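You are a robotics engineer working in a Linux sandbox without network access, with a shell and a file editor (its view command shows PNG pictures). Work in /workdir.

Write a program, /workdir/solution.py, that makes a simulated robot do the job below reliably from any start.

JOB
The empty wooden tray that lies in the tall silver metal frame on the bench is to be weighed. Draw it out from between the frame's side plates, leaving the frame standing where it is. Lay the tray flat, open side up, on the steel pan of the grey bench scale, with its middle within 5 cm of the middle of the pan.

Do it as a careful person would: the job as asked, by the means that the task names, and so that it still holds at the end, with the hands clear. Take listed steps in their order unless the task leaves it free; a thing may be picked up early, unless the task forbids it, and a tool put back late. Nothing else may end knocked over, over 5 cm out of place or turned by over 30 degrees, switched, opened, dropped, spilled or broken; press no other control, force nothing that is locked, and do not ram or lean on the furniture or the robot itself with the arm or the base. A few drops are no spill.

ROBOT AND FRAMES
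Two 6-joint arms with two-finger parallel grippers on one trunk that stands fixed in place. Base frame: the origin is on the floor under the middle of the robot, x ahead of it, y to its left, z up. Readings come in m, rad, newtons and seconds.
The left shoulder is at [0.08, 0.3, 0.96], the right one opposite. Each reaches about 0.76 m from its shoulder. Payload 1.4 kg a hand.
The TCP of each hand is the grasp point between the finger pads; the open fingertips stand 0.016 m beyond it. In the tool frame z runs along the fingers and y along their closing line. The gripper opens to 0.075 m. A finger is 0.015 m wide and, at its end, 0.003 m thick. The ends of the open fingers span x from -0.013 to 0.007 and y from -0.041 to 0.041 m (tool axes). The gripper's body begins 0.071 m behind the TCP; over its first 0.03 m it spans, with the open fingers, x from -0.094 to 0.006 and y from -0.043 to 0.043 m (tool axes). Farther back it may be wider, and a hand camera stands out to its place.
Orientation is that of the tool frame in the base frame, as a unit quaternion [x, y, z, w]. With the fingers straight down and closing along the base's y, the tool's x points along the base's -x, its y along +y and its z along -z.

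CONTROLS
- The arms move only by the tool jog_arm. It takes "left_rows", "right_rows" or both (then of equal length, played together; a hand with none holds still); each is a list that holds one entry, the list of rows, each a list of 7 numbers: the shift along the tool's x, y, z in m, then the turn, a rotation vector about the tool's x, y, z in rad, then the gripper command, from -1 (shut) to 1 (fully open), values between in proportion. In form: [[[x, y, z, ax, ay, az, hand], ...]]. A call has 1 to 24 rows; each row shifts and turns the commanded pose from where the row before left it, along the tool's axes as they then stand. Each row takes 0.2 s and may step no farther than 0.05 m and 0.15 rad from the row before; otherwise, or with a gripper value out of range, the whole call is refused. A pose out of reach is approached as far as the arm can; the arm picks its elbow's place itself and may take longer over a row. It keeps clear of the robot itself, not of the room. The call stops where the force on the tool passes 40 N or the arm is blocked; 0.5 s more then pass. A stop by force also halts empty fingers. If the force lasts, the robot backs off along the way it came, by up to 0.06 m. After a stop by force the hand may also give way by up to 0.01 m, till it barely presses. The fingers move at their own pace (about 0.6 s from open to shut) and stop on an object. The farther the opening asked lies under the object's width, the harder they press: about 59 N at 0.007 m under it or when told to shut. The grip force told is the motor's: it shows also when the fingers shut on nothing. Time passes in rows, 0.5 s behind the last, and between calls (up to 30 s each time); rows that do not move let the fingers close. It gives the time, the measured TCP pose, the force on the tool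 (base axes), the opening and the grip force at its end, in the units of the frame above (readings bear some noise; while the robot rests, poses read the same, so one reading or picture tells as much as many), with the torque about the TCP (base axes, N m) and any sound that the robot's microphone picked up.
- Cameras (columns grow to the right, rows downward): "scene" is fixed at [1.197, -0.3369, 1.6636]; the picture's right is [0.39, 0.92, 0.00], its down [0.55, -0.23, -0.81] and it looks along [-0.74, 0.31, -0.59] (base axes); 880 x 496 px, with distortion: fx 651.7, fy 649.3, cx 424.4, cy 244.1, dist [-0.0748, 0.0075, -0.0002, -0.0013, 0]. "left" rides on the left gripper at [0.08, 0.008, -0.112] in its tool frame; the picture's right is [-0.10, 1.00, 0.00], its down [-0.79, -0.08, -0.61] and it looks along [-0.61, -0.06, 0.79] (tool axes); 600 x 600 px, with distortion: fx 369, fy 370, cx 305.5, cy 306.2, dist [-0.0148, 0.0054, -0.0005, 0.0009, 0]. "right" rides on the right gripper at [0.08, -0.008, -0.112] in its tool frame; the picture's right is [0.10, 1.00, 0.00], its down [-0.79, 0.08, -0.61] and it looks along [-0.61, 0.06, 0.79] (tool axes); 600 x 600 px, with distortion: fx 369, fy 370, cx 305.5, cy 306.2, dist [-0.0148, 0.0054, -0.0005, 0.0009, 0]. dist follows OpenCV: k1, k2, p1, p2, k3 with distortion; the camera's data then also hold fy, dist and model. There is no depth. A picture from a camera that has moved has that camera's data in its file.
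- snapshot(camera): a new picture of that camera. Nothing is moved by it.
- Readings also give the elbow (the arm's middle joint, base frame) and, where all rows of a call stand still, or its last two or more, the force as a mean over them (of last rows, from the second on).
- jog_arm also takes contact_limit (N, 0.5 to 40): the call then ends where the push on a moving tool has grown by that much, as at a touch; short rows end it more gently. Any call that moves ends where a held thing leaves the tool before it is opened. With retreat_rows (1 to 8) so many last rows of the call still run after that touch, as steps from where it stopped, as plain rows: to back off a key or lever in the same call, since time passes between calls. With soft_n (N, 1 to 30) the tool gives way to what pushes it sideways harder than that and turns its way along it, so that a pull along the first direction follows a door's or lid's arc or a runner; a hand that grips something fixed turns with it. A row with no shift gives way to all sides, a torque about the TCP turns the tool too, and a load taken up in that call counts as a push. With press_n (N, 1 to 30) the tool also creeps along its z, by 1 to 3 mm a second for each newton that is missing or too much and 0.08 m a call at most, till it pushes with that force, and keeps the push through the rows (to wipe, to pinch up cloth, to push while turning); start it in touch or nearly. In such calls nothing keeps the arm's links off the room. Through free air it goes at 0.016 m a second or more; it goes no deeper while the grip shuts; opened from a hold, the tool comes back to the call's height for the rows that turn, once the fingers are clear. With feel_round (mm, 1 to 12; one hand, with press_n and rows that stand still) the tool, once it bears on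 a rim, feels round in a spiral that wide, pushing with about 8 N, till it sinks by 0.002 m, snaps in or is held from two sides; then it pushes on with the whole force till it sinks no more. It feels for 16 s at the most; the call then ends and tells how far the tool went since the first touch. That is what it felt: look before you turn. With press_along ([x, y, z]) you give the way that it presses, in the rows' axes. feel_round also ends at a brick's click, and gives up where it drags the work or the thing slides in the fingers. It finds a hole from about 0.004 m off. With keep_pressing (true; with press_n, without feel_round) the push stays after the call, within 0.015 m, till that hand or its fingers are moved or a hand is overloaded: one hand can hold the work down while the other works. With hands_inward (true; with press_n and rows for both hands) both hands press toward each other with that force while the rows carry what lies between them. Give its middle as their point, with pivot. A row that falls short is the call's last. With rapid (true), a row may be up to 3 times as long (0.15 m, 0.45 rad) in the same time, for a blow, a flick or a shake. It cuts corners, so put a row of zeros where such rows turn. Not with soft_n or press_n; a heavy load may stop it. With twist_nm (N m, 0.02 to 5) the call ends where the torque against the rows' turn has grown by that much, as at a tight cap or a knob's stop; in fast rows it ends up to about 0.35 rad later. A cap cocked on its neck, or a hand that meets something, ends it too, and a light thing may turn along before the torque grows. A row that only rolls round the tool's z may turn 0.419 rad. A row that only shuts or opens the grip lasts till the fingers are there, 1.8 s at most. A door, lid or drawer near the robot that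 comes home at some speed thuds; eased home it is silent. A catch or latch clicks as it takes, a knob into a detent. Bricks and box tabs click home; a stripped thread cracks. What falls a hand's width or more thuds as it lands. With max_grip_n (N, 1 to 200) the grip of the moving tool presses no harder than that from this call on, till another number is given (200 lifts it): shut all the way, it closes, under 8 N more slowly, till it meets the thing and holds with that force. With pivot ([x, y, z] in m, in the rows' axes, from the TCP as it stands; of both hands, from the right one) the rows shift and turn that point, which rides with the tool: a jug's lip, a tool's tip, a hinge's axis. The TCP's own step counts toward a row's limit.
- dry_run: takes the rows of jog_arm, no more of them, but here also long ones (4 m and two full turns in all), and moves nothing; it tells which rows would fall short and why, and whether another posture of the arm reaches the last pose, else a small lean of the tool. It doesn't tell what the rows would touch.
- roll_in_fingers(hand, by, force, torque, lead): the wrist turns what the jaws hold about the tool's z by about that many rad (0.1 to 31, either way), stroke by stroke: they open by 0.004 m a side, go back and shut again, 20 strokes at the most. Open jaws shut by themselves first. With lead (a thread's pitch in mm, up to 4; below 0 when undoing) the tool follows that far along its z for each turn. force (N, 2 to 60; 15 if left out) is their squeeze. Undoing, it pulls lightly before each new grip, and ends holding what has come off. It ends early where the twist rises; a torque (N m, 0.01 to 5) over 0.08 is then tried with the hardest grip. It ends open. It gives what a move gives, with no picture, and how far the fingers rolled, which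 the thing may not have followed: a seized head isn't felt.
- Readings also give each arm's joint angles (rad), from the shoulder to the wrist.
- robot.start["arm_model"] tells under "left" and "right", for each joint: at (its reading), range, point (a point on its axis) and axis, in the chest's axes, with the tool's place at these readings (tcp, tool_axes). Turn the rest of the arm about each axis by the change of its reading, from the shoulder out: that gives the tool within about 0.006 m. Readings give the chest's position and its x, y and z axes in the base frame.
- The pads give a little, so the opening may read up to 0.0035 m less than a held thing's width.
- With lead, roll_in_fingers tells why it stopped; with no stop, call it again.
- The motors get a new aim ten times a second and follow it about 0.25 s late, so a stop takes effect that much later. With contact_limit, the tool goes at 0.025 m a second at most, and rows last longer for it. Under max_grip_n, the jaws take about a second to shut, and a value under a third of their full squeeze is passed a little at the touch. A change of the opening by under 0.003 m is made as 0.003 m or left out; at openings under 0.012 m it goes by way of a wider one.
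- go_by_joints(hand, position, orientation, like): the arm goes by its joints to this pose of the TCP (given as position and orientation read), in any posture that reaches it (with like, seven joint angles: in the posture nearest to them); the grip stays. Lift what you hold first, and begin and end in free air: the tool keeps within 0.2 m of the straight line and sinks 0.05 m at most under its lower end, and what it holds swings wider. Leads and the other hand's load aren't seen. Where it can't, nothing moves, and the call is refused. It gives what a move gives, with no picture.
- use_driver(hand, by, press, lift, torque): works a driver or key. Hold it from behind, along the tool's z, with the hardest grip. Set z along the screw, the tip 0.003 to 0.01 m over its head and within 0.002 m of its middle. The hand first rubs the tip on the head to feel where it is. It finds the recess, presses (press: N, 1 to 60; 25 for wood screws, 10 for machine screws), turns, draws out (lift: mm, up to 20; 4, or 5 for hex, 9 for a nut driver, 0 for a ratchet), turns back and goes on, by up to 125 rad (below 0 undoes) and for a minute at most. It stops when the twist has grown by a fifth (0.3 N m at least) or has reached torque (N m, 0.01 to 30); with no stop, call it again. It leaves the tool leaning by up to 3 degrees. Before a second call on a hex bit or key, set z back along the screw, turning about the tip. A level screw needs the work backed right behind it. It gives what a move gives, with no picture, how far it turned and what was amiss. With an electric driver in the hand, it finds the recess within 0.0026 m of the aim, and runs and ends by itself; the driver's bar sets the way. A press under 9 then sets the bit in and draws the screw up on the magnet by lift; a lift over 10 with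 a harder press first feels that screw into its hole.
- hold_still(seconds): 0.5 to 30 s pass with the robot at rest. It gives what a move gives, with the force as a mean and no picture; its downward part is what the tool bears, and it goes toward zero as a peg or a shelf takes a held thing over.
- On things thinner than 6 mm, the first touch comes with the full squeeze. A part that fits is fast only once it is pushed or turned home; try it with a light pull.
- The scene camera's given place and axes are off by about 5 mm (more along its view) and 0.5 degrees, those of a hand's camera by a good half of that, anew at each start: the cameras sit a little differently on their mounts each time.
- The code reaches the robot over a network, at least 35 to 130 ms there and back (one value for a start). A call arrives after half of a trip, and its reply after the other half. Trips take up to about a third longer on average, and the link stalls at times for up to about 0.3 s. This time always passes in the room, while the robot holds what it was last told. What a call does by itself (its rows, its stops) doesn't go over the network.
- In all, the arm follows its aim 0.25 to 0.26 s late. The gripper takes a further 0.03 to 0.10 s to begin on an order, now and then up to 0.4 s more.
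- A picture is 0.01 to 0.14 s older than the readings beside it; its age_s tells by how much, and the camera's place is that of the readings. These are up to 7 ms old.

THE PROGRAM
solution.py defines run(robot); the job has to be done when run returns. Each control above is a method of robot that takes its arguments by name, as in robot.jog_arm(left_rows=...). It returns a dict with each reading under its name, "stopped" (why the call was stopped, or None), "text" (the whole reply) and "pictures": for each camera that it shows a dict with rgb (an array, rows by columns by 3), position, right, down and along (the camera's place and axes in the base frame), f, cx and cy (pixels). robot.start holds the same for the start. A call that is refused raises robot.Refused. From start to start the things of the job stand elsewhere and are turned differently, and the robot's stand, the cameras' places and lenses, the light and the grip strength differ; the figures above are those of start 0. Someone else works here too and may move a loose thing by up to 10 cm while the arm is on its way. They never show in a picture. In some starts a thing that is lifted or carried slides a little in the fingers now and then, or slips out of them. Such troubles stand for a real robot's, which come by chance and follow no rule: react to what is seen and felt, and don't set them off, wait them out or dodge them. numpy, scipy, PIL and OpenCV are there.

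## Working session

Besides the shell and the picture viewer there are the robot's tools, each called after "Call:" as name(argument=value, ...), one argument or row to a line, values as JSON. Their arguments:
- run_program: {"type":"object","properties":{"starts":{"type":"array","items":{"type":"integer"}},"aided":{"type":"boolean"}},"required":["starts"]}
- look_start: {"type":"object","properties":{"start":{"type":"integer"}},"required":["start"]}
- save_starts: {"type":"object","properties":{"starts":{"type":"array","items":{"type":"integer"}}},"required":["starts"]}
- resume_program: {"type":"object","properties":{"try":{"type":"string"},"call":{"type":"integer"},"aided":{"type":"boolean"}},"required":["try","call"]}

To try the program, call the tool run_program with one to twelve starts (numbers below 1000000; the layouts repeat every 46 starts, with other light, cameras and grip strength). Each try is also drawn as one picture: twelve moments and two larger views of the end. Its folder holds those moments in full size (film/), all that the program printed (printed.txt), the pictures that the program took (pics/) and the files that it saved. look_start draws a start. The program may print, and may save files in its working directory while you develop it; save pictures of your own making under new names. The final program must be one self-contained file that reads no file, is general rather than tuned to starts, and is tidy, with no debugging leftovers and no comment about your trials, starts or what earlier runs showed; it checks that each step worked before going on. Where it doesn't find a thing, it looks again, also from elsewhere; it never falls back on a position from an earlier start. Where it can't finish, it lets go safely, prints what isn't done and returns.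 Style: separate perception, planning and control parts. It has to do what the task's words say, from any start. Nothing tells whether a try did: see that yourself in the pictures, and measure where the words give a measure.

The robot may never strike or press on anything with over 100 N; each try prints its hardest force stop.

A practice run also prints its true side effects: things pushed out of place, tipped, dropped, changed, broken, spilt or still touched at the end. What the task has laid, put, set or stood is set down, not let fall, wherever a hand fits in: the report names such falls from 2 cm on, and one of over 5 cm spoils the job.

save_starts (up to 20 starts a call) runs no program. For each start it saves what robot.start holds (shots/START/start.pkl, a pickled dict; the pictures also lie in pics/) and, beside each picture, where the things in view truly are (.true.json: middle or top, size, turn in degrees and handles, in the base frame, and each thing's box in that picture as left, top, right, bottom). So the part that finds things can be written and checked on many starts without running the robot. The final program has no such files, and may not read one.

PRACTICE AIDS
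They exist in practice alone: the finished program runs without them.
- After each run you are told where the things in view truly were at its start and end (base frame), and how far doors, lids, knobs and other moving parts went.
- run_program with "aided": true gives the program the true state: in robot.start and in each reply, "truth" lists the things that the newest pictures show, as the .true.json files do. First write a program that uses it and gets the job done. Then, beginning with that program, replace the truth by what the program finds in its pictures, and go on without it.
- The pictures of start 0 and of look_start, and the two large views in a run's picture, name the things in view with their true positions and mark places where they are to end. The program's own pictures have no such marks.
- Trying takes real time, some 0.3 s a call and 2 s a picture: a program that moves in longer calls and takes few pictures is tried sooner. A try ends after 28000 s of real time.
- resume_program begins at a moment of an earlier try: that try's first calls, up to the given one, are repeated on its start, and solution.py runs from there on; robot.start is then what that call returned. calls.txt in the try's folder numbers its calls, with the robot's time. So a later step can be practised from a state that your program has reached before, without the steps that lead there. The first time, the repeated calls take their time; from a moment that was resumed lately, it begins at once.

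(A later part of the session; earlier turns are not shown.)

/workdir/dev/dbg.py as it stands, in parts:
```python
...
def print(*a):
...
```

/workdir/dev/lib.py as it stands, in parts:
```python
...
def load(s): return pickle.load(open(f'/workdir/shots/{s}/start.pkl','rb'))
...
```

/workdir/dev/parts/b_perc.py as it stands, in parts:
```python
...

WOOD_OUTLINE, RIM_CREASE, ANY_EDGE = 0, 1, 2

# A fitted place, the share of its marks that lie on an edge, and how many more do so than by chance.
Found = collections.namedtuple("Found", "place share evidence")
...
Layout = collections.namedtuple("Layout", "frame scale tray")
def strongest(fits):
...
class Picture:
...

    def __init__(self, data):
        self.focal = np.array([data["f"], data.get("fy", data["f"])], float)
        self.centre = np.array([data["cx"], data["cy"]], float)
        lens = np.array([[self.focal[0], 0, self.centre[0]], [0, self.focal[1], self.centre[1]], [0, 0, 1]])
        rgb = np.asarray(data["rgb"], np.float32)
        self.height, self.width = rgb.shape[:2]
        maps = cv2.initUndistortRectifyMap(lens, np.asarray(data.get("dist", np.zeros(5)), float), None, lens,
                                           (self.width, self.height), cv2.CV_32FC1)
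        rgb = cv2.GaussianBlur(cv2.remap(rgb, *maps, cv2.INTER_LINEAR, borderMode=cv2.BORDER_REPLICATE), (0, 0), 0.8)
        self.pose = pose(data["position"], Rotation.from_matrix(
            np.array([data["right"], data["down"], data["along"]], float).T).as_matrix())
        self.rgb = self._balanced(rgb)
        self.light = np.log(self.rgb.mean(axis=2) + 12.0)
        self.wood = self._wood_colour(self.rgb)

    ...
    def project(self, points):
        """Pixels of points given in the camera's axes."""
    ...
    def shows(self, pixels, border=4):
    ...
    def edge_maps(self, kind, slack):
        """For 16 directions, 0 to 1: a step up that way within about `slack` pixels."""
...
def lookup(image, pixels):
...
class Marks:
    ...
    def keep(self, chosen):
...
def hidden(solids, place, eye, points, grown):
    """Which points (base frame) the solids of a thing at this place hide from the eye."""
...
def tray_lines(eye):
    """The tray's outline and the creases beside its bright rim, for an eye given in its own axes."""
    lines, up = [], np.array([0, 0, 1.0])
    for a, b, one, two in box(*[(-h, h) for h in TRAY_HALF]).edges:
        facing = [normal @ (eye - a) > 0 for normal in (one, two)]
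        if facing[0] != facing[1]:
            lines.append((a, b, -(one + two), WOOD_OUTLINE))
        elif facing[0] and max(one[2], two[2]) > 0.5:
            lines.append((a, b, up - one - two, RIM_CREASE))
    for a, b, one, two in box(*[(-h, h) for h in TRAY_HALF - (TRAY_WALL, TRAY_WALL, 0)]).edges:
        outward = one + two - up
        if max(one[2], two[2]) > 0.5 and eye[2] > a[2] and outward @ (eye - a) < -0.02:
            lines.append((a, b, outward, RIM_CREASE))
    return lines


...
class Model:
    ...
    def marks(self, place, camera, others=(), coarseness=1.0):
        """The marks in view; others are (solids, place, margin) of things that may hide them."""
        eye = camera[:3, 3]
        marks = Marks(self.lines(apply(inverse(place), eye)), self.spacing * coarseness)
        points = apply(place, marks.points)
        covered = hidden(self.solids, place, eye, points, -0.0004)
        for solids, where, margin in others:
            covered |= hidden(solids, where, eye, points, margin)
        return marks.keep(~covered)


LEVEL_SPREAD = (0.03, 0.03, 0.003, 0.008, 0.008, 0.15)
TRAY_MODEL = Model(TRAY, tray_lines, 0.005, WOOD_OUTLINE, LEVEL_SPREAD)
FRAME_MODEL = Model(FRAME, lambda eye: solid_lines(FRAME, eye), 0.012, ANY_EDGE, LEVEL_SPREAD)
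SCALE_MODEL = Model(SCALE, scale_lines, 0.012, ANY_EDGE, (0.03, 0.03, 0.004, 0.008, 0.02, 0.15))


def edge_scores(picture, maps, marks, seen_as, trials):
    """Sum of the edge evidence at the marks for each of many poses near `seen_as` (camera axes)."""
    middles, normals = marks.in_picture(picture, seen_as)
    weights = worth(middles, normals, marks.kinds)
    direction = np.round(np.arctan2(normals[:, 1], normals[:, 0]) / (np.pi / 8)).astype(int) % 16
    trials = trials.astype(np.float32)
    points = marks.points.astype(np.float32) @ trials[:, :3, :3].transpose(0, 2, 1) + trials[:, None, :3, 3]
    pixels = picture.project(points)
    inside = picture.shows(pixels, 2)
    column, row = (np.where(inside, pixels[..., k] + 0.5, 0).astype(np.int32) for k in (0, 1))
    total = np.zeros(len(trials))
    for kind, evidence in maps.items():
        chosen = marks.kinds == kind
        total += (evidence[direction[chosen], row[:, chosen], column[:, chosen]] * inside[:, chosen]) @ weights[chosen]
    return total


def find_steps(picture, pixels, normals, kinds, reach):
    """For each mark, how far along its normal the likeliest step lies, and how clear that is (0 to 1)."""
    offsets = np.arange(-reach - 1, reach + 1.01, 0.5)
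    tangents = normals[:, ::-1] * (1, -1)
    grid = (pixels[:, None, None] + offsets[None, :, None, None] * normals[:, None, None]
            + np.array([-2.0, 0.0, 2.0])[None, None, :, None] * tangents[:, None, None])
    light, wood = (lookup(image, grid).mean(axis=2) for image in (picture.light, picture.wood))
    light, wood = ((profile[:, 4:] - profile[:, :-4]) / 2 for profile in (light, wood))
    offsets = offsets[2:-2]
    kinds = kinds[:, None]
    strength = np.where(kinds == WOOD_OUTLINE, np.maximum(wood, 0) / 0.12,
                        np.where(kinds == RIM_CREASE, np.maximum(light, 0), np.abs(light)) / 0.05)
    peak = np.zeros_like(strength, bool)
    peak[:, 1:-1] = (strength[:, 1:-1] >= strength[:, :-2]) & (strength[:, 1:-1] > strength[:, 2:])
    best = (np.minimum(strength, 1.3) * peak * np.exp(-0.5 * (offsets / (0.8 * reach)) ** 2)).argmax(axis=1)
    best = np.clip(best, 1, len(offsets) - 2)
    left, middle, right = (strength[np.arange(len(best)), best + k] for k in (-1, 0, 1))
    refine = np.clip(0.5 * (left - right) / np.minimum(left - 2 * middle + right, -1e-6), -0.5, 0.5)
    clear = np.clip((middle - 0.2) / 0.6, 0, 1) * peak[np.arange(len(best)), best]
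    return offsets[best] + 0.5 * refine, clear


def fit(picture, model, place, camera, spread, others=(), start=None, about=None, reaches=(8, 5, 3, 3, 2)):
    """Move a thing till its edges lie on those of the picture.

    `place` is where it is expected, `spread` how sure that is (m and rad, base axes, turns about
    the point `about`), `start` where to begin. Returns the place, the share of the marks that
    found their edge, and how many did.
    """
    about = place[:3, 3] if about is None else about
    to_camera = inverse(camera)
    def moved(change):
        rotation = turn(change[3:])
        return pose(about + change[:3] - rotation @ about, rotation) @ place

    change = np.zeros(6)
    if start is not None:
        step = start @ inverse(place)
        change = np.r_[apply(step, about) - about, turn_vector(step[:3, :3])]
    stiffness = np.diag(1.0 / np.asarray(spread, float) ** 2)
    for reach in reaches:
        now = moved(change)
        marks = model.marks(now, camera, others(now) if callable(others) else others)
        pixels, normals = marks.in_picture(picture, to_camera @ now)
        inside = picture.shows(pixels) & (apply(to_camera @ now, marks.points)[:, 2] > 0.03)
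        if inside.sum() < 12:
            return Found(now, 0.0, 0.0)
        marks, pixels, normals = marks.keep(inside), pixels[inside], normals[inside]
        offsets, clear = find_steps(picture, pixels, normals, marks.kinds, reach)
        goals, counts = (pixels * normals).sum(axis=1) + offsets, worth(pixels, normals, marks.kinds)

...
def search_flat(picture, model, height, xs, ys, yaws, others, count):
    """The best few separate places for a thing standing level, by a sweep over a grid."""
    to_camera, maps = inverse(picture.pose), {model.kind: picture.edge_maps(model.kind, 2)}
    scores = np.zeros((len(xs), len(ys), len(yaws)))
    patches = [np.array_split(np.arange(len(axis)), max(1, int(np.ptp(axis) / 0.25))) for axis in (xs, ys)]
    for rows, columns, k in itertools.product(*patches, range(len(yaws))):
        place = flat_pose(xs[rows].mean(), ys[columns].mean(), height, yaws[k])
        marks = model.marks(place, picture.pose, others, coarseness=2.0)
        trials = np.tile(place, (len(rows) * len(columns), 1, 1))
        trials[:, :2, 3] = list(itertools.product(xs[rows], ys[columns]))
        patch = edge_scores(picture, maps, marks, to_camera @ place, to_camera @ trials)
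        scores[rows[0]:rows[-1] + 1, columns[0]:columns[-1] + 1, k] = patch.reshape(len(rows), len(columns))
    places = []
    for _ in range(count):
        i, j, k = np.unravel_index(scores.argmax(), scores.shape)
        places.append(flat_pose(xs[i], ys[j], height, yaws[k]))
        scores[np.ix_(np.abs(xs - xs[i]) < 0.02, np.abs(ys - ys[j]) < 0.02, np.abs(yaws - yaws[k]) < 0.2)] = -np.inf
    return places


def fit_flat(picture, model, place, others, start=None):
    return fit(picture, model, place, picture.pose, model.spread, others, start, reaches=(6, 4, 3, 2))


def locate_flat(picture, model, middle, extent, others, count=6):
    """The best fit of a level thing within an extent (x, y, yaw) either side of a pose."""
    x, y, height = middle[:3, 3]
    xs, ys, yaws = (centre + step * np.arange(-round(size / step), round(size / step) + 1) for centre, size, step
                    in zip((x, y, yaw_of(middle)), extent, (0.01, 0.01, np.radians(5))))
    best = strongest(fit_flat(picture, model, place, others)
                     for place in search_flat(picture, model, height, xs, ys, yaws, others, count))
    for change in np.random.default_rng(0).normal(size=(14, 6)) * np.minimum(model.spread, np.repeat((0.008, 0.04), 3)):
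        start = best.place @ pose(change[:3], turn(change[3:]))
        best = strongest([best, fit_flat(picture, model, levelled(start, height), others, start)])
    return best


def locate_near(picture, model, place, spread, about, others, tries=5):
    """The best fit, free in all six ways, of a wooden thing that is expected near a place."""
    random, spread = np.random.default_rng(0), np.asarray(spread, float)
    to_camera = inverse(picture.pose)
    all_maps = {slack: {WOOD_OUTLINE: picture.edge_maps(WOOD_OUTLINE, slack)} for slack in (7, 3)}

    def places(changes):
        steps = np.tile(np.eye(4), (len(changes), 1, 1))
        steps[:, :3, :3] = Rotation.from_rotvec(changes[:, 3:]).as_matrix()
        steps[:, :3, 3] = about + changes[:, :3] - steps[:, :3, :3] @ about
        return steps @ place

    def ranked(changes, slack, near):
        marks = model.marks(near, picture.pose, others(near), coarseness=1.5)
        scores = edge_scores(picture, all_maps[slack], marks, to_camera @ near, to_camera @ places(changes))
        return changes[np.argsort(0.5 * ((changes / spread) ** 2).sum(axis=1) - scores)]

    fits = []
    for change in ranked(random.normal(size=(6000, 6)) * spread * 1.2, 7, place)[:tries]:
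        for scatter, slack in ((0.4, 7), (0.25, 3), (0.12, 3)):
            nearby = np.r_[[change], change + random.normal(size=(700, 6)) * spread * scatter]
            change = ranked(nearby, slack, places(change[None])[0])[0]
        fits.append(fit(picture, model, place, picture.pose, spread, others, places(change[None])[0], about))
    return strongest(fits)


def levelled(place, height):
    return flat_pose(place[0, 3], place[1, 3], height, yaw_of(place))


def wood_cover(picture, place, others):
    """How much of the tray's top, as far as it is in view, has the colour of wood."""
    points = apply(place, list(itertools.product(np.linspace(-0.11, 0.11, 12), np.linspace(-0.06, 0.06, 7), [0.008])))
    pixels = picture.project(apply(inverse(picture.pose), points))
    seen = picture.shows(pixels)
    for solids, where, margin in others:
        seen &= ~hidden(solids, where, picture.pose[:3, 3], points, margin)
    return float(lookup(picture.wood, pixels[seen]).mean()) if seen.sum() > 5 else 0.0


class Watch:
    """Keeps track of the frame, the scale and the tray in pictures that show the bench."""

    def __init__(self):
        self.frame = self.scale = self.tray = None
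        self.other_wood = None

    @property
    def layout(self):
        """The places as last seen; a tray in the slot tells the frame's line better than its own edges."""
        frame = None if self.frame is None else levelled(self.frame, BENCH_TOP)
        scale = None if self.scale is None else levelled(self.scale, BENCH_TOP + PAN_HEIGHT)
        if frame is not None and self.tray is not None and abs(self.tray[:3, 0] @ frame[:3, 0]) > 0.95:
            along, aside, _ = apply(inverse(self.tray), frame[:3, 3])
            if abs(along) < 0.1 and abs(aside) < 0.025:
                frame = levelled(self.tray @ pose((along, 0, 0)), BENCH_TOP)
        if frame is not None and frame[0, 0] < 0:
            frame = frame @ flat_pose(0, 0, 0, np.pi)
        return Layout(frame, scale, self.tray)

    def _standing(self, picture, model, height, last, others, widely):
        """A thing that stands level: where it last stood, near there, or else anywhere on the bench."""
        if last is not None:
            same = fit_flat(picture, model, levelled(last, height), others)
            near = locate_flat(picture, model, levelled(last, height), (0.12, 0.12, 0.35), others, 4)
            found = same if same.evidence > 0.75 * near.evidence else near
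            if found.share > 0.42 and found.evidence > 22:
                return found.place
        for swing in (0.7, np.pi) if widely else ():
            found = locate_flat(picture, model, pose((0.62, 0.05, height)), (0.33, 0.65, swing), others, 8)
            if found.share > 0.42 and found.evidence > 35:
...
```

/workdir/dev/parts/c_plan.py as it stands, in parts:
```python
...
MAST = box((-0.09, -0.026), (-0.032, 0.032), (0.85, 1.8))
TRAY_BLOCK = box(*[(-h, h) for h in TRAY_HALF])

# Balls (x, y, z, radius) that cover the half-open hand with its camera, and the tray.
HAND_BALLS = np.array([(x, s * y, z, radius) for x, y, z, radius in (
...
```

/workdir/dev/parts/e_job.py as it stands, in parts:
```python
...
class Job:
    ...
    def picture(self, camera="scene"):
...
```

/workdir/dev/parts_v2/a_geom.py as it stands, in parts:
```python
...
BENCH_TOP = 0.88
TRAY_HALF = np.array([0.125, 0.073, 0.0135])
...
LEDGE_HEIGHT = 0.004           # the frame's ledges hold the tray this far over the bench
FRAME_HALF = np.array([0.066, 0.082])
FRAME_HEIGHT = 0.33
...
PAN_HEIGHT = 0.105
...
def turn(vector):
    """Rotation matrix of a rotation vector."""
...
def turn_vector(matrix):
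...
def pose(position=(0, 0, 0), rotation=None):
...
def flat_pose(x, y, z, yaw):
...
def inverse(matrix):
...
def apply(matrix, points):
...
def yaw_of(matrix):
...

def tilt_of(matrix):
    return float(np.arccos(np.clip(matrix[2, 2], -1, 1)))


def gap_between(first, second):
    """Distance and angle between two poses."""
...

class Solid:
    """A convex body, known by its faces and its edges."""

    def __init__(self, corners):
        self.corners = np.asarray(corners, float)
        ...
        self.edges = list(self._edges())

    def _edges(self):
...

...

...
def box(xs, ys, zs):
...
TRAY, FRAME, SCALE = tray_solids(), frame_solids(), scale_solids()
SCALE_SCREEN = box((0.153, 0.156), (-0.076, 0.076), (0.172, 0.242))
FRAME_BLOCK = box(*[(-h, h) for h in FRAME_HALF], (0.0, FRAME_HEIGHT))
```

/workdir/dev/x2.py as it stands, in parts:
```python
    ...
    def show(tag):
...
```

View /workdir/start0/pics/000_scene.png

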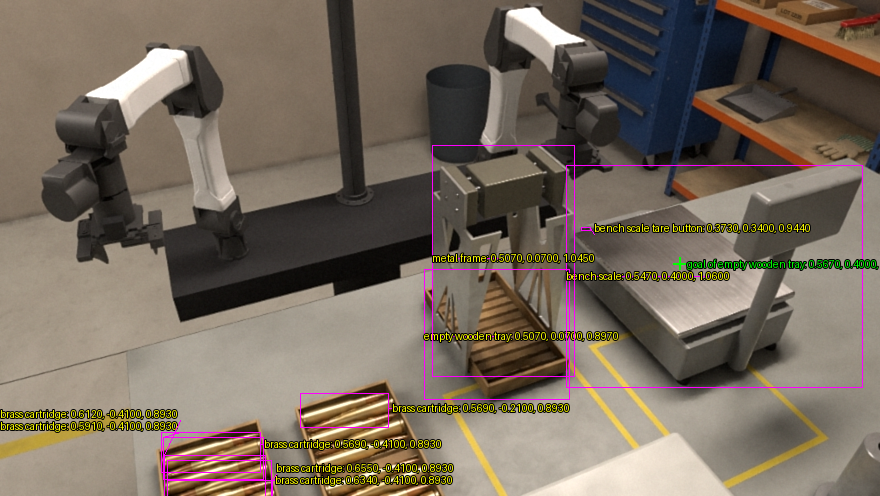

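```bash
cd /workdir/dev; rm -rf parts_v3; cp -r parts parts_v3; python3 - <<'EOF'
import re
p='parts/b_perc.py'
s=open(p).read()

# ---- Picture: optional correction of the camera's pose
s=s.replace('''    def __init__(self, data):
        self.focal''','''    def __init__(self, data, correction=np.eye(4)):
        self.focal''')
s=s.replace('''        self.pose = pose(data["position"], Rotation.from_matrix(''','''        self.pose = correction @ pose(data["position"], Rotation.from_matrix(''')

# ---- fit with a pivot pose
old=s[s.index('def fit(picture'):s.index('    stiffness = np.diag')]
new='''def fit(picture, model, place, spread, others, start=None, pivot=None, reaches=(8, 5, 3, 3, 2)):
    """Move a thing till its edges lie on those of the picture.

    `place` is where it is expected, `spread` how sure that is (shifts in m and turns in rad, in
    the axes of the pose `pivot`), `start` where to begin. `others` gives, for a place of the
    thing, what may hide it.
    """
    pivot = place if pivot is None else pivot
    to_camera, own = inverse(picture.pose), inverse(pivot) @ place

    def moved(change):
        return pivot @ pose(change[:3], turn(change[3:])) @ own

    step = np.eye(4) if start is None else inverse(pivot) @ start @ inverse(own)
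    change = np.r_[step[:3, 3], turn_vector(step[:3, :3])]
'''
s=s.replace(old,new)
s=s.replace("marks = model.marks(now, camera, others(now) if callable(others) else others)","marks = model.marks(now, picture.pose, others(now))")
s=s.replace("return fit(picture, model, place, picture.pose, model.spread, others, start, reaches=(6, 4, 3, 2))","return fit(picture, model, place, model.spread, lambda _: others, start, reaches=(6, 4, 3, 2))")
s=s.replace('''    for change in np.random.default_rng(0).normal(size=(14, 6)) * np.minimum(model.spread, np.repeat((0.008, 0.04), 3)):
''','''    scatter = np.minimum(model.spread, np.repeat((0.008, 0.04), 3))
    for change in np.random.default_rng(0).normal(size=(14, 6)) * scatter:
''')

old=s[s.index('def locate_near'):s.index('def levelled')]
new='''def locate_near(picture, model, place, spread, pivot, others, tries=5):
    """The best fit, free in all six ways, of a thing that is expected near a place; arguments as for `fit`."""
    random, spread = np.random.default_rng(0), np.asarray(spread, float)
    to_camera, own = inverse(picture.pose), inverse(pivot) @ place
    all_maps = {slack: picture.edge_maps(model.kind, slack) for slack in (7, 3)}

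    def places(changes):
        steps = np.tile(np.eye(4), (len(changes), 1, 1))
        steps[:, :3, :3], steps[:, :3, 3] = Rotation.from_rotvec(changes[:, 3:]).as_matrix(), changes[:, :3]
        return pivot @ steps @ own

    def ranked(changes, slack, near):
        marks = model.marks(near, picture.pose, others(near), coarseness=1.5)
        scores = edge_scores(picture, all_maps[slack], marks.keep(marks.kinds == model.kind),
                             to_camera @ near, to_camera @ places(changes))
        return changes[np.argsort(0.5 * ((changes / spread) ** 2).sum(axis=1) - scores)]

    fits = []
    for change in ranked(random.normal(size=(6000, 6)) * spread * 1.2, 7, place)[:tries]:
        for scatter, slack in ((0.4, 7), (0.25, 3), (0.12, 3)):
            nearby = np.r_[[change], change + random.normal(size=(700, 6)) * spread * scatter]
            change = ranked(nearby, slack, places(change[None])[0])[0]
        fits.append(fit(picture, model, place, spread, others, places(change[None])[0], pivot))
    return strongest(fits)


'''
s=s.replace(old,new)

old=s[s.index('    total = np.zeros(len(trials))'):s.index('def find_steps')]
new='''    return (maps[direction, row, column] * inside) @ weights


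'''
s=s.replace(old,new)
s=s.replace("to_camera, maps = inverse(picture.pose), {model.kind: picture.edge_maps(model.kind, 2)}","to_camera, maps = inverse(picture.pose), picture.edge_maps(model.kind, 2)")
s=s.replace("marks = model.marks(place, picture.pose, others, coarseness=2.0)\n","marks = model.main_marks(place, picture.pose, others, 2.0)\n")
s=s.replace('''        marks = model.marks(near, picture.pose, others(near), coarseness=1.5)
        scores = edge_scores(picture, all_maps[slack], marks.keep(marks.kinds == model.kind),
                             to_camera @ near, to_camera @ places(changes))
''','''        marks = model.main_marks(near, picture.pose, others(near), 1.5)
        scores = edge_scores(picture, all_maps[slack], marks, to_camera @ near, to_camera @ places(changes))
''')
s=s.replace('''        return marks.keep(~covered)

''','''        return marks.keep(~covered)

    def main_marks(self, place, camera, others, coarseness):
        """Fewer marks, of the model's own kind only, for a search."""
        marks = self.marks(place, camera, others, coarseness)
        return marks.keep(marks.kinds == self.kind)

''')

s=s[:s.index('def levelled')]+'''def wood_cover(picture, place, others):
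    """How much of the top of a tray at this place, as far as it is in view, has the colour of wood."""
    points = apply(place, list(itertools.product(np.linspace(-0.11, 0.11, 12), np.linspace(-0.06, 0.06, 7), [0.008])))
    pixels = picture.project(apply(inverse(picture.pose), points))
    seen = picture.shows(pixels)
    for solids, where, margin in others:
        seen &= ~hidden(solids, where, picture.pose[:3, 3], points, margin)
    return float(lookup(picture.wood, pixels[seen]).mean()) if seen.sum() > 5 else np.nan


def sight_tray(picture, place, spread, pivot, others):
    """The tray's pose, in any attitude, or None if it doesn't show near a place; arguments as for `fit`."""
    found = locate_near(picture, TRAY_MODEL, place, spread, pivot, others)
    print("   sight", round(found.share, 2), round(found.evidence), found.place[:3, 3].round(3), np.degrees(turn_vector(found.place[:3, :3] @ place[:3, :3].T)).round(1), ((found.place - place)[:3, 3] * 1e3).round(1))  # DEBUG
    sure = found.share > 0.55 and found.evidence > 50 or found.share > 0.75 and found.evidence > 20
    return found.place if sure else None


class Watch:
    """Keeps track of the frame, the scale and the tray in pictures that show the bench."""

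    STANDING = {"frame": (FRAME_MODEL, BENCH_TOP), "scale": (SCALE_MODEL, BENCH_TOP + PAN_HEIGHT)}

    def __init__(self):
        self.places = {}

    @property
    def layout(self):
        """The places as last seen; a tray in the slot tells the frame's line better than its own edges."""
        frame, scale = (levelled(self.places[name], height) if name in self.places else None
                        for name, (_, height) in self.STANDING.items())
        tray = self.places.get("tray")
        if frame is not None and tray is not None and abs(tray[:3, 0] @ frame[:3, 0]) > 0.95:
            along, aside, _ = apply(inverse(tray), frame[:3, 3])
            if abs(along) < 0.13 and abs(aside) < 0.025:
                frame = levelled(tray @ pose((along, 0, 0)), BENCH_TOP)
        if frame is not None and frame[0, 0] < 0:
            frame = frame @ flat_pose(0, 0, 0, np.pi)
        return Layout(frame, scale, tray)

    def survey(self, picture, others, names=Layout._fields):
        """Search the bench for the named things; gives the names of those that don't show."""
        missing = []
        for name in names:
            place = self._find(name, picture, others, widely=True)
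            if place is None:
                missing.append(name)
            else:
                self.places[name] = place
        return missing

    def has_moved(self, name, picture, others):
        """Whether a thing now shows beside its known place, which is then given up for the new one."""
        place = self._find(name, picture, others, widely=False)
        print("   ", name, "moved by", None if place is None else ((place - self.places[name])[:3, 3] * 1e3).round(1))  # DEBUG
        moved = place is not None and gap_between(place, self.places[name])[0] > MOVED
        if moved:
            self.places[name] = place
        return moved

    def righted(self, picture, others):
        """A hand camera's picture, its pose put right by the standing thing that shows best in it."""
        fits = {name: locate_near(picture, model, self.places[name], np.repeat((0.008, 0.05), 3), picture.pose,
                                  lambda _, name=name: others + self._in_front_of(name), tries=12)
                for name, (model, _) in self.STANDING.items() if name in self.places}
        for name, found in sorted(fits.items(), key=lambda item: -item[1].evidence)[:1]:
            print("   righted by", name, round(found.share, 2), round(found.evidence), np.round(gap_between(found.place, self.places[name]), 3))  # DEBUG
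            if found.share > 0.42 and found.evidence > 35:
                picture.pose = self.places[name] @ inverse(found.place) @ picture.pose
        return picture

    def _in_front_of(self, name):
        """The other known things, as they may hide the named one."""
        shapes = {"frame": FRAME if name == "tray" else [FRAME_BLOCK], "scale": SCALE}
        return [(solids, self.places[other], 0.002) for other, solids in shapes.items()
                if other != name and other in self.places]

    def _find(self, name, picture, others, widely):
        others = others + self._in_front_of(name)
        return self._find_tray(picture, others) if name == "tray" else self._find_standing(name, picture, others, widely)

    def _find_standing(self, name, picture, others, widely):
        """The frame or the scale: where it last stood, near there, or anywhere on the bench."""
        (model, height), fits = self.STANDING[name], []
        if name in self.places:
            last = levelled(self.places[name], height)
            same = fit_flat(picture, model, last, others)
            near = locate_flat(picture, model, last, (0.12, 0.12, 0.35), others, 4)
            found = same if same.evidence > 0.75 * near.evidence else near
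            if found.share > 0.42 and found.evidence > 22:
                fits.append(found)
        for swing in (0.7, np.pi) if widely else ():
            found = locate_flat(picture, model, pose((0.62, 0.05, height)), (0.33, 0.65, swing), others, 8)
            if found.share > 0.42 and found.evidence > 35:
                fits.append(found)
            if fits:
                break
        return strongest(fits).place if fits else None

    def _find_tray(self, picture, others):
        """The tray lying level in the frame, on the pan, or on the bench near where it was last."""
        searches = {"frame": (LEDGE_HEIGHT, (0.12, 0.03, 0.17)), "scale": (PAN_HEIGHT, (0.12, 0.12, np.pi / 2)),
                    "tray": (0.0, (0.15, 0.15, np.pi / 2))}
        fits = []
        for name, (support, extent) in searches.items():
            if name in self.places:
                height = BENCH_TOP + support + TRAY_HALF[2]
                found = locate_flat(picture, TRAY_MODEL, levelled(self.places[name], height), extent, others, 4)
                print("   tray fit", found.place[:3, 3].round(3), round(found.share, 2), round(found.evidence), round(wood_cover(picture, found.place, others), 2))  # DEBUG
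                if found.share > 0.4 and found.evidence > 30 and wood_cover(picture, found.place, others) > 0.4:
                    fits.append(found._replace(place=levelled(found.place, height)))
        if not fits:
            return None
        place = max(fits, key=lambda found: found.share).place
        if "frame" in self.places:
            along, aside, _ = apply(inverse(self.places["frame"]), place[:3, 3])
            if abs(along) < FRAME_HALF[0] + TRAY_HALF[0] / 2 and abs(aside) < 0.03:
                return levelled(place, BENCH_TOP + LEDGE_HEIGHT + TRAY_HALF[2])
        return place
'''
s=s.replace('''WOOD_OUTLINE, RIM_CREASE, ANY_EDGE = 0, 1, 2
''','''WOOD_OUTLINE, RIM_CREASE, ANY_EDGE = 0, 1, 2
MOVED = 0.02                   # a thing that is seen this far from its place has been moved
''')
open(p,'w').write(s)

p='parts/a_geom.py'
s=open(p).read()
s=s.replace('''def tilt_of(matrix):
    return float(np.arccos(np.clip(matrix[2, 2], -1, 1)))
''','''def levelled(place, height):
    return flat_pose(place[0, 3], place[1, 3], height, yaw_of(place))
''')
s=s.replace('''class Solid:
''','''class Bias:
    """What the readings of a tool's pose are off by: nothing, until it has been seen."""

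    def __init__(self):
        self.forget()

    def forget(self):
        self.offset, self.twist, self.known = np.zeros(3), np.eye(3), False

    def learn(self, read, seen):
        self.offset, self.twist, self.known = seen[:3, 3] - read[:3, 3], seen[:3, :3] @ read[:3, :3].T, True

    def true_pose(self, read):
        return pose(read[:3, 3] + self.offset, self.twist @ read[:3, :3])

    def read_poses(self, tools):
        reads = np.array(tools)
        reads[:, :3, :3], reads[:, :3, 3] = self.twist.T @ reads[:, :3, :3], reads[:, :3, 3] - self.offset
        return reads


class Solid:
''')
s=s.replace('''FRAME_BLOCK = box(*[(-h, h) for h in FRAME_HALF], (0.0, FRAME_HEIGHT))
''','''TRAY_BLOCK = box(*[(-h, h) for h in TRAY_HALF])
FRAME_BLOCK = box(*[(-h, h) for h in FRAME_HALF], (0.0, FRAME_HEIGHT))
''')
open(p,'w').write(s)
p='parts/b_perc.py'
s=open(p).read()
s=s.replace("for a, b, one, two in box(*[(-h, h) for h in TRAY_HALF]).edges:","for a, b, one, two in TRAY_BLOCK.edges:")
open(p,'w').write(s)
EOF
grep -n "tilt_of" parts/*.py; cat t5.py t12.py t12s.py lib.py
```

```text
from vis import *
import sys,builtins
names='play reach upper mast stand bench tL tR frame pan post'.split()
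verbose='-v' in sys.argv; args=[a for a in sys.argv[1:] if a!='-v']
import vis
if not verbose: vis.print=lambda *a:None
for s in (map(int,args) if args else range(34)):
    tr,pan,_=L.truth(s); P=Planner(L.load(s))
    lay=Layout(pose([*tr[:2],.88]),pose(pan),pose(tr+[0,0,.0005]))
    t0=time.time(); G=P.choose(lay); dt=time.time()-t0
    if G is None: print(s,tr,'NONE'); continue
    nm=[side[0]+'.'+n for side in G for n in names]+['apart']
    way=pickup_way(lay)
    r1=P.laden_room(G,subdivided(way[1:],4),lay,False).min(0)
    down,leaving=P.landing(G,lay); goal=hovering(down); spot=inverse(lay.scale)@down
    R=P.laden_route(G,way[-1],goal,lay)
    f=lambda r:' '.join(f'{n}:{v*1e3:.0f}' for n,v in zip(nm,r) if v<0.02 and n[2:] not in('bench',) and not(n[2:]=='frame' and v>.012))
    r3=P.laden_room(G,subdivided([way[-1]]+R.poses,8),lay).min(0)
    fin=''
    if leaving:
        G1={k:v for k,v in G.items() if k not in leaving}; d1=inverse(lay.scale)@P.landing(G1,lay._replace(tray=goal))[0]; fin=f'{leaving[0][0]} off, then {(d1[:2,3]*1e3).round()} {np.degrees(yaw_of(d1)):.0f}'
    print(s,tr[:2],*[f"{side[0]}({g[0]*100:.0f},{g[1]*100:.0f} h{np.degrees(g[3]):.0f} p{np.degrees(g[4]):.0f})" for side,X in G.items() for g in [stance_of(X)]],'yaw',round(np.degrees(yaw_of(spot))),(spot[:2,3]*1e3).round(),fin,'| pull',f(r1),'| route %.2f'%R.cost,f(r3),'%.0fs'%dt,flush=True)
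from t11 import *
for s in ALL[int(sys.argv[1])::2]:
    st=L.load(s); J=job(st); tr,pan,T=L.truth(s); pic=Picture(st['pictures']['scene']); t0=time.time()
    if 'bench scale' in T and T['bench scale']['centre'][2]<1.057: pan=tr+[.056,.33,.083]
    ok=J.watch.survey(pic,J.in_view()); W=J.watch
    if not ok: print(s,'FAIL',W.frame is None,W.scale is None); continue
    e=lambda a,b:((a[:2,3]-b[:2])*1e3)
    et,es,ef=e(W.tray,tr),e(W.scale,pan),e(W.frame,tr)
    print(s,*np.r_[et,es-et,ef-et,(W.scale[2,3]-pan[2])*1e3,np.degrees([yaw_of(W.tray),yaw_of(W.scale),yaw_of(W.frame),tilt_of(W.scale)]),time.time()-t0].round(1),flush=True)
import numpy as np
np.set_printoptions(suppress=True,linewidth=150,precision=1)
L=[l.split() for f in('o1.txt','o2.txt') for l in open(f)]
print([l for l in L if 'FAIL' in l]); A=np.array([l for l in L if 'FAIL' not in l],float)
print('start trayxy scale-tray frame-tray z yawT yawS yawF tiltS time'); print('mean',A.mean(0)[1:]); print('std',A.std(0)[1:])
for a in A[np.argsort(A[:,0])]:
    if np.hypot(*a[1:3])>22 or np.hypot(*a[3:5])>10 or np.hypot(*a[5:7])>10 or abs(a[8:11]).max()>2: print(a)
import pickle,json,cv2,numpy as np
from scipy.spatial.transform import Rotation as Rot
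def load(s): return pickle.load(open(f'/workdir/shots/{s}/start.pkl','rb'))
def truth(s):
    T={}
    for c in ['scene','left','right']:
        for t in json.load(open(f'/workdir/shots/{s}/pics/000_{c}.true.json'))['things']: T.setdefault(t['name'],t)
    tr=np.array(T['empty wooden tray']['centre'])
    pan=np.array(T['bench scale pan']['top']) if 'bench scale pan' in T else tr+[0.06,0.33,0.088]
    return tr,pan,T
def KR(p):
    K=np.array([[p['f'],0,p['cx']],[0,p.get('fy',p['f']),p['cy']],[0,0,1.]])
    return K,np.array([p['right'],p['down'],p['along']],float),np.array(p['position'],float),np.array(p.get('dist',[0]*5),float)
def proj(p,X):
    K,R,c,d=KR(p); Y=(np.atleast_2d(X)-c)@R.T
    return cv2.projectPoints(Y.reshape(-1,1,3),np.zeros(3),np.zeros(3),K,d)[0].reshape(-1,2)
def ray(p,uv):
    K,R,c,d=KR(p); n=cv2.undistortPoints(np.array(uv,float).reshape(-1,1,2),K,d).reshape(-1,2)
    v=np.c_[n,np.ones(len(n))]@R
    return c,v/np.linalg.norm(v,axis=1)[:,None]
def onz(p,uv,z):
    c,v=ray(p,uv); return c+v*((z-c[2])/v[:,2])[:,None]
def tri(obs):
    A=np.zeros((3,3));b=np.zeros(3)
    for p,uv in obs:
        c,v=ray(p,uv);v=v[0];M=np.eye(3)-np.outer(v,v);A+=M;b+=M@c
    return np.linalg.solve(A,b)

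class Arm:
    def __init__(s,start,hand):
        m=start['arm_model'][hand]; k=[0,1,3,4,5,6]
        s.at=np.array(m['at'])[k]; s.rng=np.array(m['range'])[k]
        c=np.array(start['chest position'])
        s.pt=np.array(m['point'])[k]+c; s.ax=np.array(m['axis'])[k]; s.ax/=np.linalg.norm(s.ax,axis=1)[:,None]
        s.tcp=np.array(m['tcp'])+c; s.R0=np.array(m['tool_axes']).T
    def fk(s,q):
        R=np.eye(3);t=np.zeros(3);pts=[];axs=[]
        for i in range(6):
            pts.append(R@s.pt[i]+t);axs.append(R@s.ax[i])
            Ri=cv2.Rodrigues(s.ax[i]*(q[i]-s.at[i]))[0]
            t=t+R@(s.pt[i]-Ri@s.pt[i]);R=R@Ri
        return R@s.tcp+t,R@s.R0,np.array(pts),np.array(axs)
    def ik(s,p,R,q=None,it=60):
        q=s.at.copy() if q is None else q.copy()
        for _ in range(it):
            P,Q,pts,axs=s.fk(q)
            e=np.r_[p-P,0.3*cv2.Rodrigues(R@Q.T)[0].ravel()]
            if np.linalg.norm(e)<1e-4: break
            J=np.r_[np.cross(axs,P-pts).T,0.3*axs.T]
            dq=J.T@np.linalg.solve(J@J.T+1e-4*np.eye(6),e)
            dq*=min(1,0.4/max(abs(dq).max(),1e-9))
            q=np.clip(q+dq,s.rng[:,0],s.rng[:,1])
        return q,np.linalg.norm(e)
    def margin(s,q): return np.minimum(q-s.rng[:,0],s.rng[:,1]-q).min()
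def rx(a): return Rot.from_rotvec([a,0,0]).as_matrix()
def ry(a): return Rot.from_rotvec([0,a,0]).as_matrix()
def rz(a): return Rot.from_rotvec([0,0,a]).as_matrix()
DOWN=np.diag([-1.,1,-1])

def getpic(run,name):
    p=json.load(open(f'/workdir/runs/{run}/pics/{name}.json')); p['rgb']=cv2.imread(f'/workdir/runs/{run}/pics/{name}.png')[:,:,::-1].copy(); return p
def boxedges(c,h):
    C=np.array([[x,y,z] for x in(-1,1) for y in(-1,1) for z in(-1,1)])
    return [(c+C[i]*h,c+C[j]*h) for i in range(8) for j in range(i) if (C[i]!=C[j]).sum()==1]
def draw(im,p,edges,col,k=1,o=(0,0)):
    for a,b in edges:
        u=(proj(p,np.linspace(a,b,8))+0.5-o)*k-0.5
        cv2.polylines(im,[np.round(u*16).astype(np.int32)],False,col,1,cv2.LINE_AA,4)
def onplane(p,uv,ax,val):
    c,v=ray(p,uv); return c+v*((val-c[ax])/v[:,ax])[:,None]
```

```bash
cd /workdir/dev; cat t11.py | head -20; cat vis.py | head -20; python3 - <<'EOF'
import lib as L, numpy as np, os
S=sorted(map(int,os.listdir('/workdir/shots')))
A=np.array([[*L.load(s)['left_position'],*L.load(s)['right_position']] for s in S])
np.set_printoptions(precision=3,suppress=True)
print(A.min(0),A.max(0)); print([(s,a[[0,1,2]],a[3:]) for s,a in zip(S,A) if min(a[2],a[5])<0.98][:8])
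EOF
```

```text
from vis import *
import sys,os,vis
vis.print=lambda *a:None
class R: pass
def job(st):
    r=R(); r.start=st; return Job(r)
ALL=sorted(int(d) for d in os.listdir('/workdir/shots'))
if __name__=='__main__':
  for s in ALL[int(sys.argv[1])::2]:
    st=L.load(s); J=job(st); tr,pan,_=L.truth(s); pic=Picture(st['pictures']['scene']); oth=J.in_view(); out=[]
    xs,ys,yaws=(c+step*np.arange(-round(size/step),round(size/step)+1) for c,size,step in zip((.62,.05,0),(.33,.65,.7),(.01,.01,np.radians(5))))
    t0=time.time()
    for M,h,t,o in ((FRAME_MODEL,.88,tr,oth),(SCALE_MODEL,.985,pan,oth+[([FRAME_BLOCK],pose((*tr[:2],.88)),.002)])):
        F=[fit_flat(pic,M,p,o) for p in search_flat(pic,M,h,xs,ys,yaws,o,8)]
        good=[np.linalg.norm(f.place[:2,3]-t[:2])<.03 for f in F]
        g=max([f for f,k in zip(F,good) if k],key=lambda f:f.evidence,default=None); b=max([f for f,k in zip(F,good) if not k],key=lambda f:f.evidence,default=None)
        out.append(('rank %d %s y%.0f %.2f %3d'%(good.index(True),((g.place[:2,3]-t[:2])*1e3).round().astype(int),np.degrees(yaw_of(g.place)),g.share,g.evidence) if g else 'MISS')+(' vs %.2f %3d %s'%(b.share,b.evidence,((b.place[:2,3]-t[:2])*1e2).round().astype(int)) if b else ''))
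    print(s,' | '.join(out),'%.1f'%(time.time()-t0),flush=True)
import sys; sys.path.insert(0,'/workdir/dev')
import glob,time
import lib as L
exec(''.join(open(f).read() for f in sorted(glob.glob('/workdir/dev/parts/*.py'))))
np.set_printoptions(precision=4,suppress=True,linewidth=170)
def show(pic,items,k=1,crop=None,src=None):
    im=np.clip(pic.rgb[:,:,::-1]*1.1,0,255).astype(np.uint8) if src is None else cv2.cvtColor((src*255).clip(0,255).astype(np.uint8),cv2.COLOR_GRAY2BGR)
    o=np.zeros(2)
    if crop is not None: im=im[crop[1]:crop[3],crop[0]:crop[2]]; o=np.array(crop[:2])
    im=cv2.resize(im,None,fx=k,fy=k,interpolation=cv2.INTER_CUBIC)
    for model,place,cam,others in items:
        m=model.marks(place,cam,others); px,n=m.in_picture(pic,inverse(cam)@place)
        for u,kd in zip(px,m.kinds):
            u=((u+.5-o)*k-.5)
            if np.abs(u).max()<5000: cv2.circle(im,tuple(int(v) for v in np.round(u*16)),16,[(0,255,0),(255,255,0),(0,0,255)][kd],-1,cv2.LINE_AA,4)
    return im
def sheet(ims,n,name='a.jpg'):
    h=max(i.shape[0] for i in ims); w=max(i.shape[1] for i in ims); out=[]
    for i in ims:
        o=np.zeros((h,w,3),np.uint8); o[:i.shape[0],:i.shape[1]]=i; out.append(o)
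[ 0.235  0.245  0.884  0.235 -0.466  0.884] [ 0.397  0.464  1.035  0.398 -0.298  1.035]
[(1, array([0.302, 0.3  , 0.888]), array([ 0.306, -0.3  ,  0.884])), (2, array([0.296, 0.247, 0.891]), array([ 0.307, -0.303,  0.884])), (3, array([0.237, 0.463, 1.034]), array([ 0.303, -0.302,  0.884])), (4, array([0.237, 0.463, 1.035]), array([ 0.308, -0.3  ,  0.885])), (6, array([0.238, 0.461, 1.034]), array([ 0.306, -0.298,  0.885])), (8, array([0.306, 0.298, 0.885]), array([ 0.306, -0.302,  0.884])), (9, array([0.306, 0.3  , 0.885]), array([ 0.307, -0.3  ,  0.884])), (10, array([0.239, 0.463, 1.035]), array([ 0.306, -0.302,  0.884]))]
```

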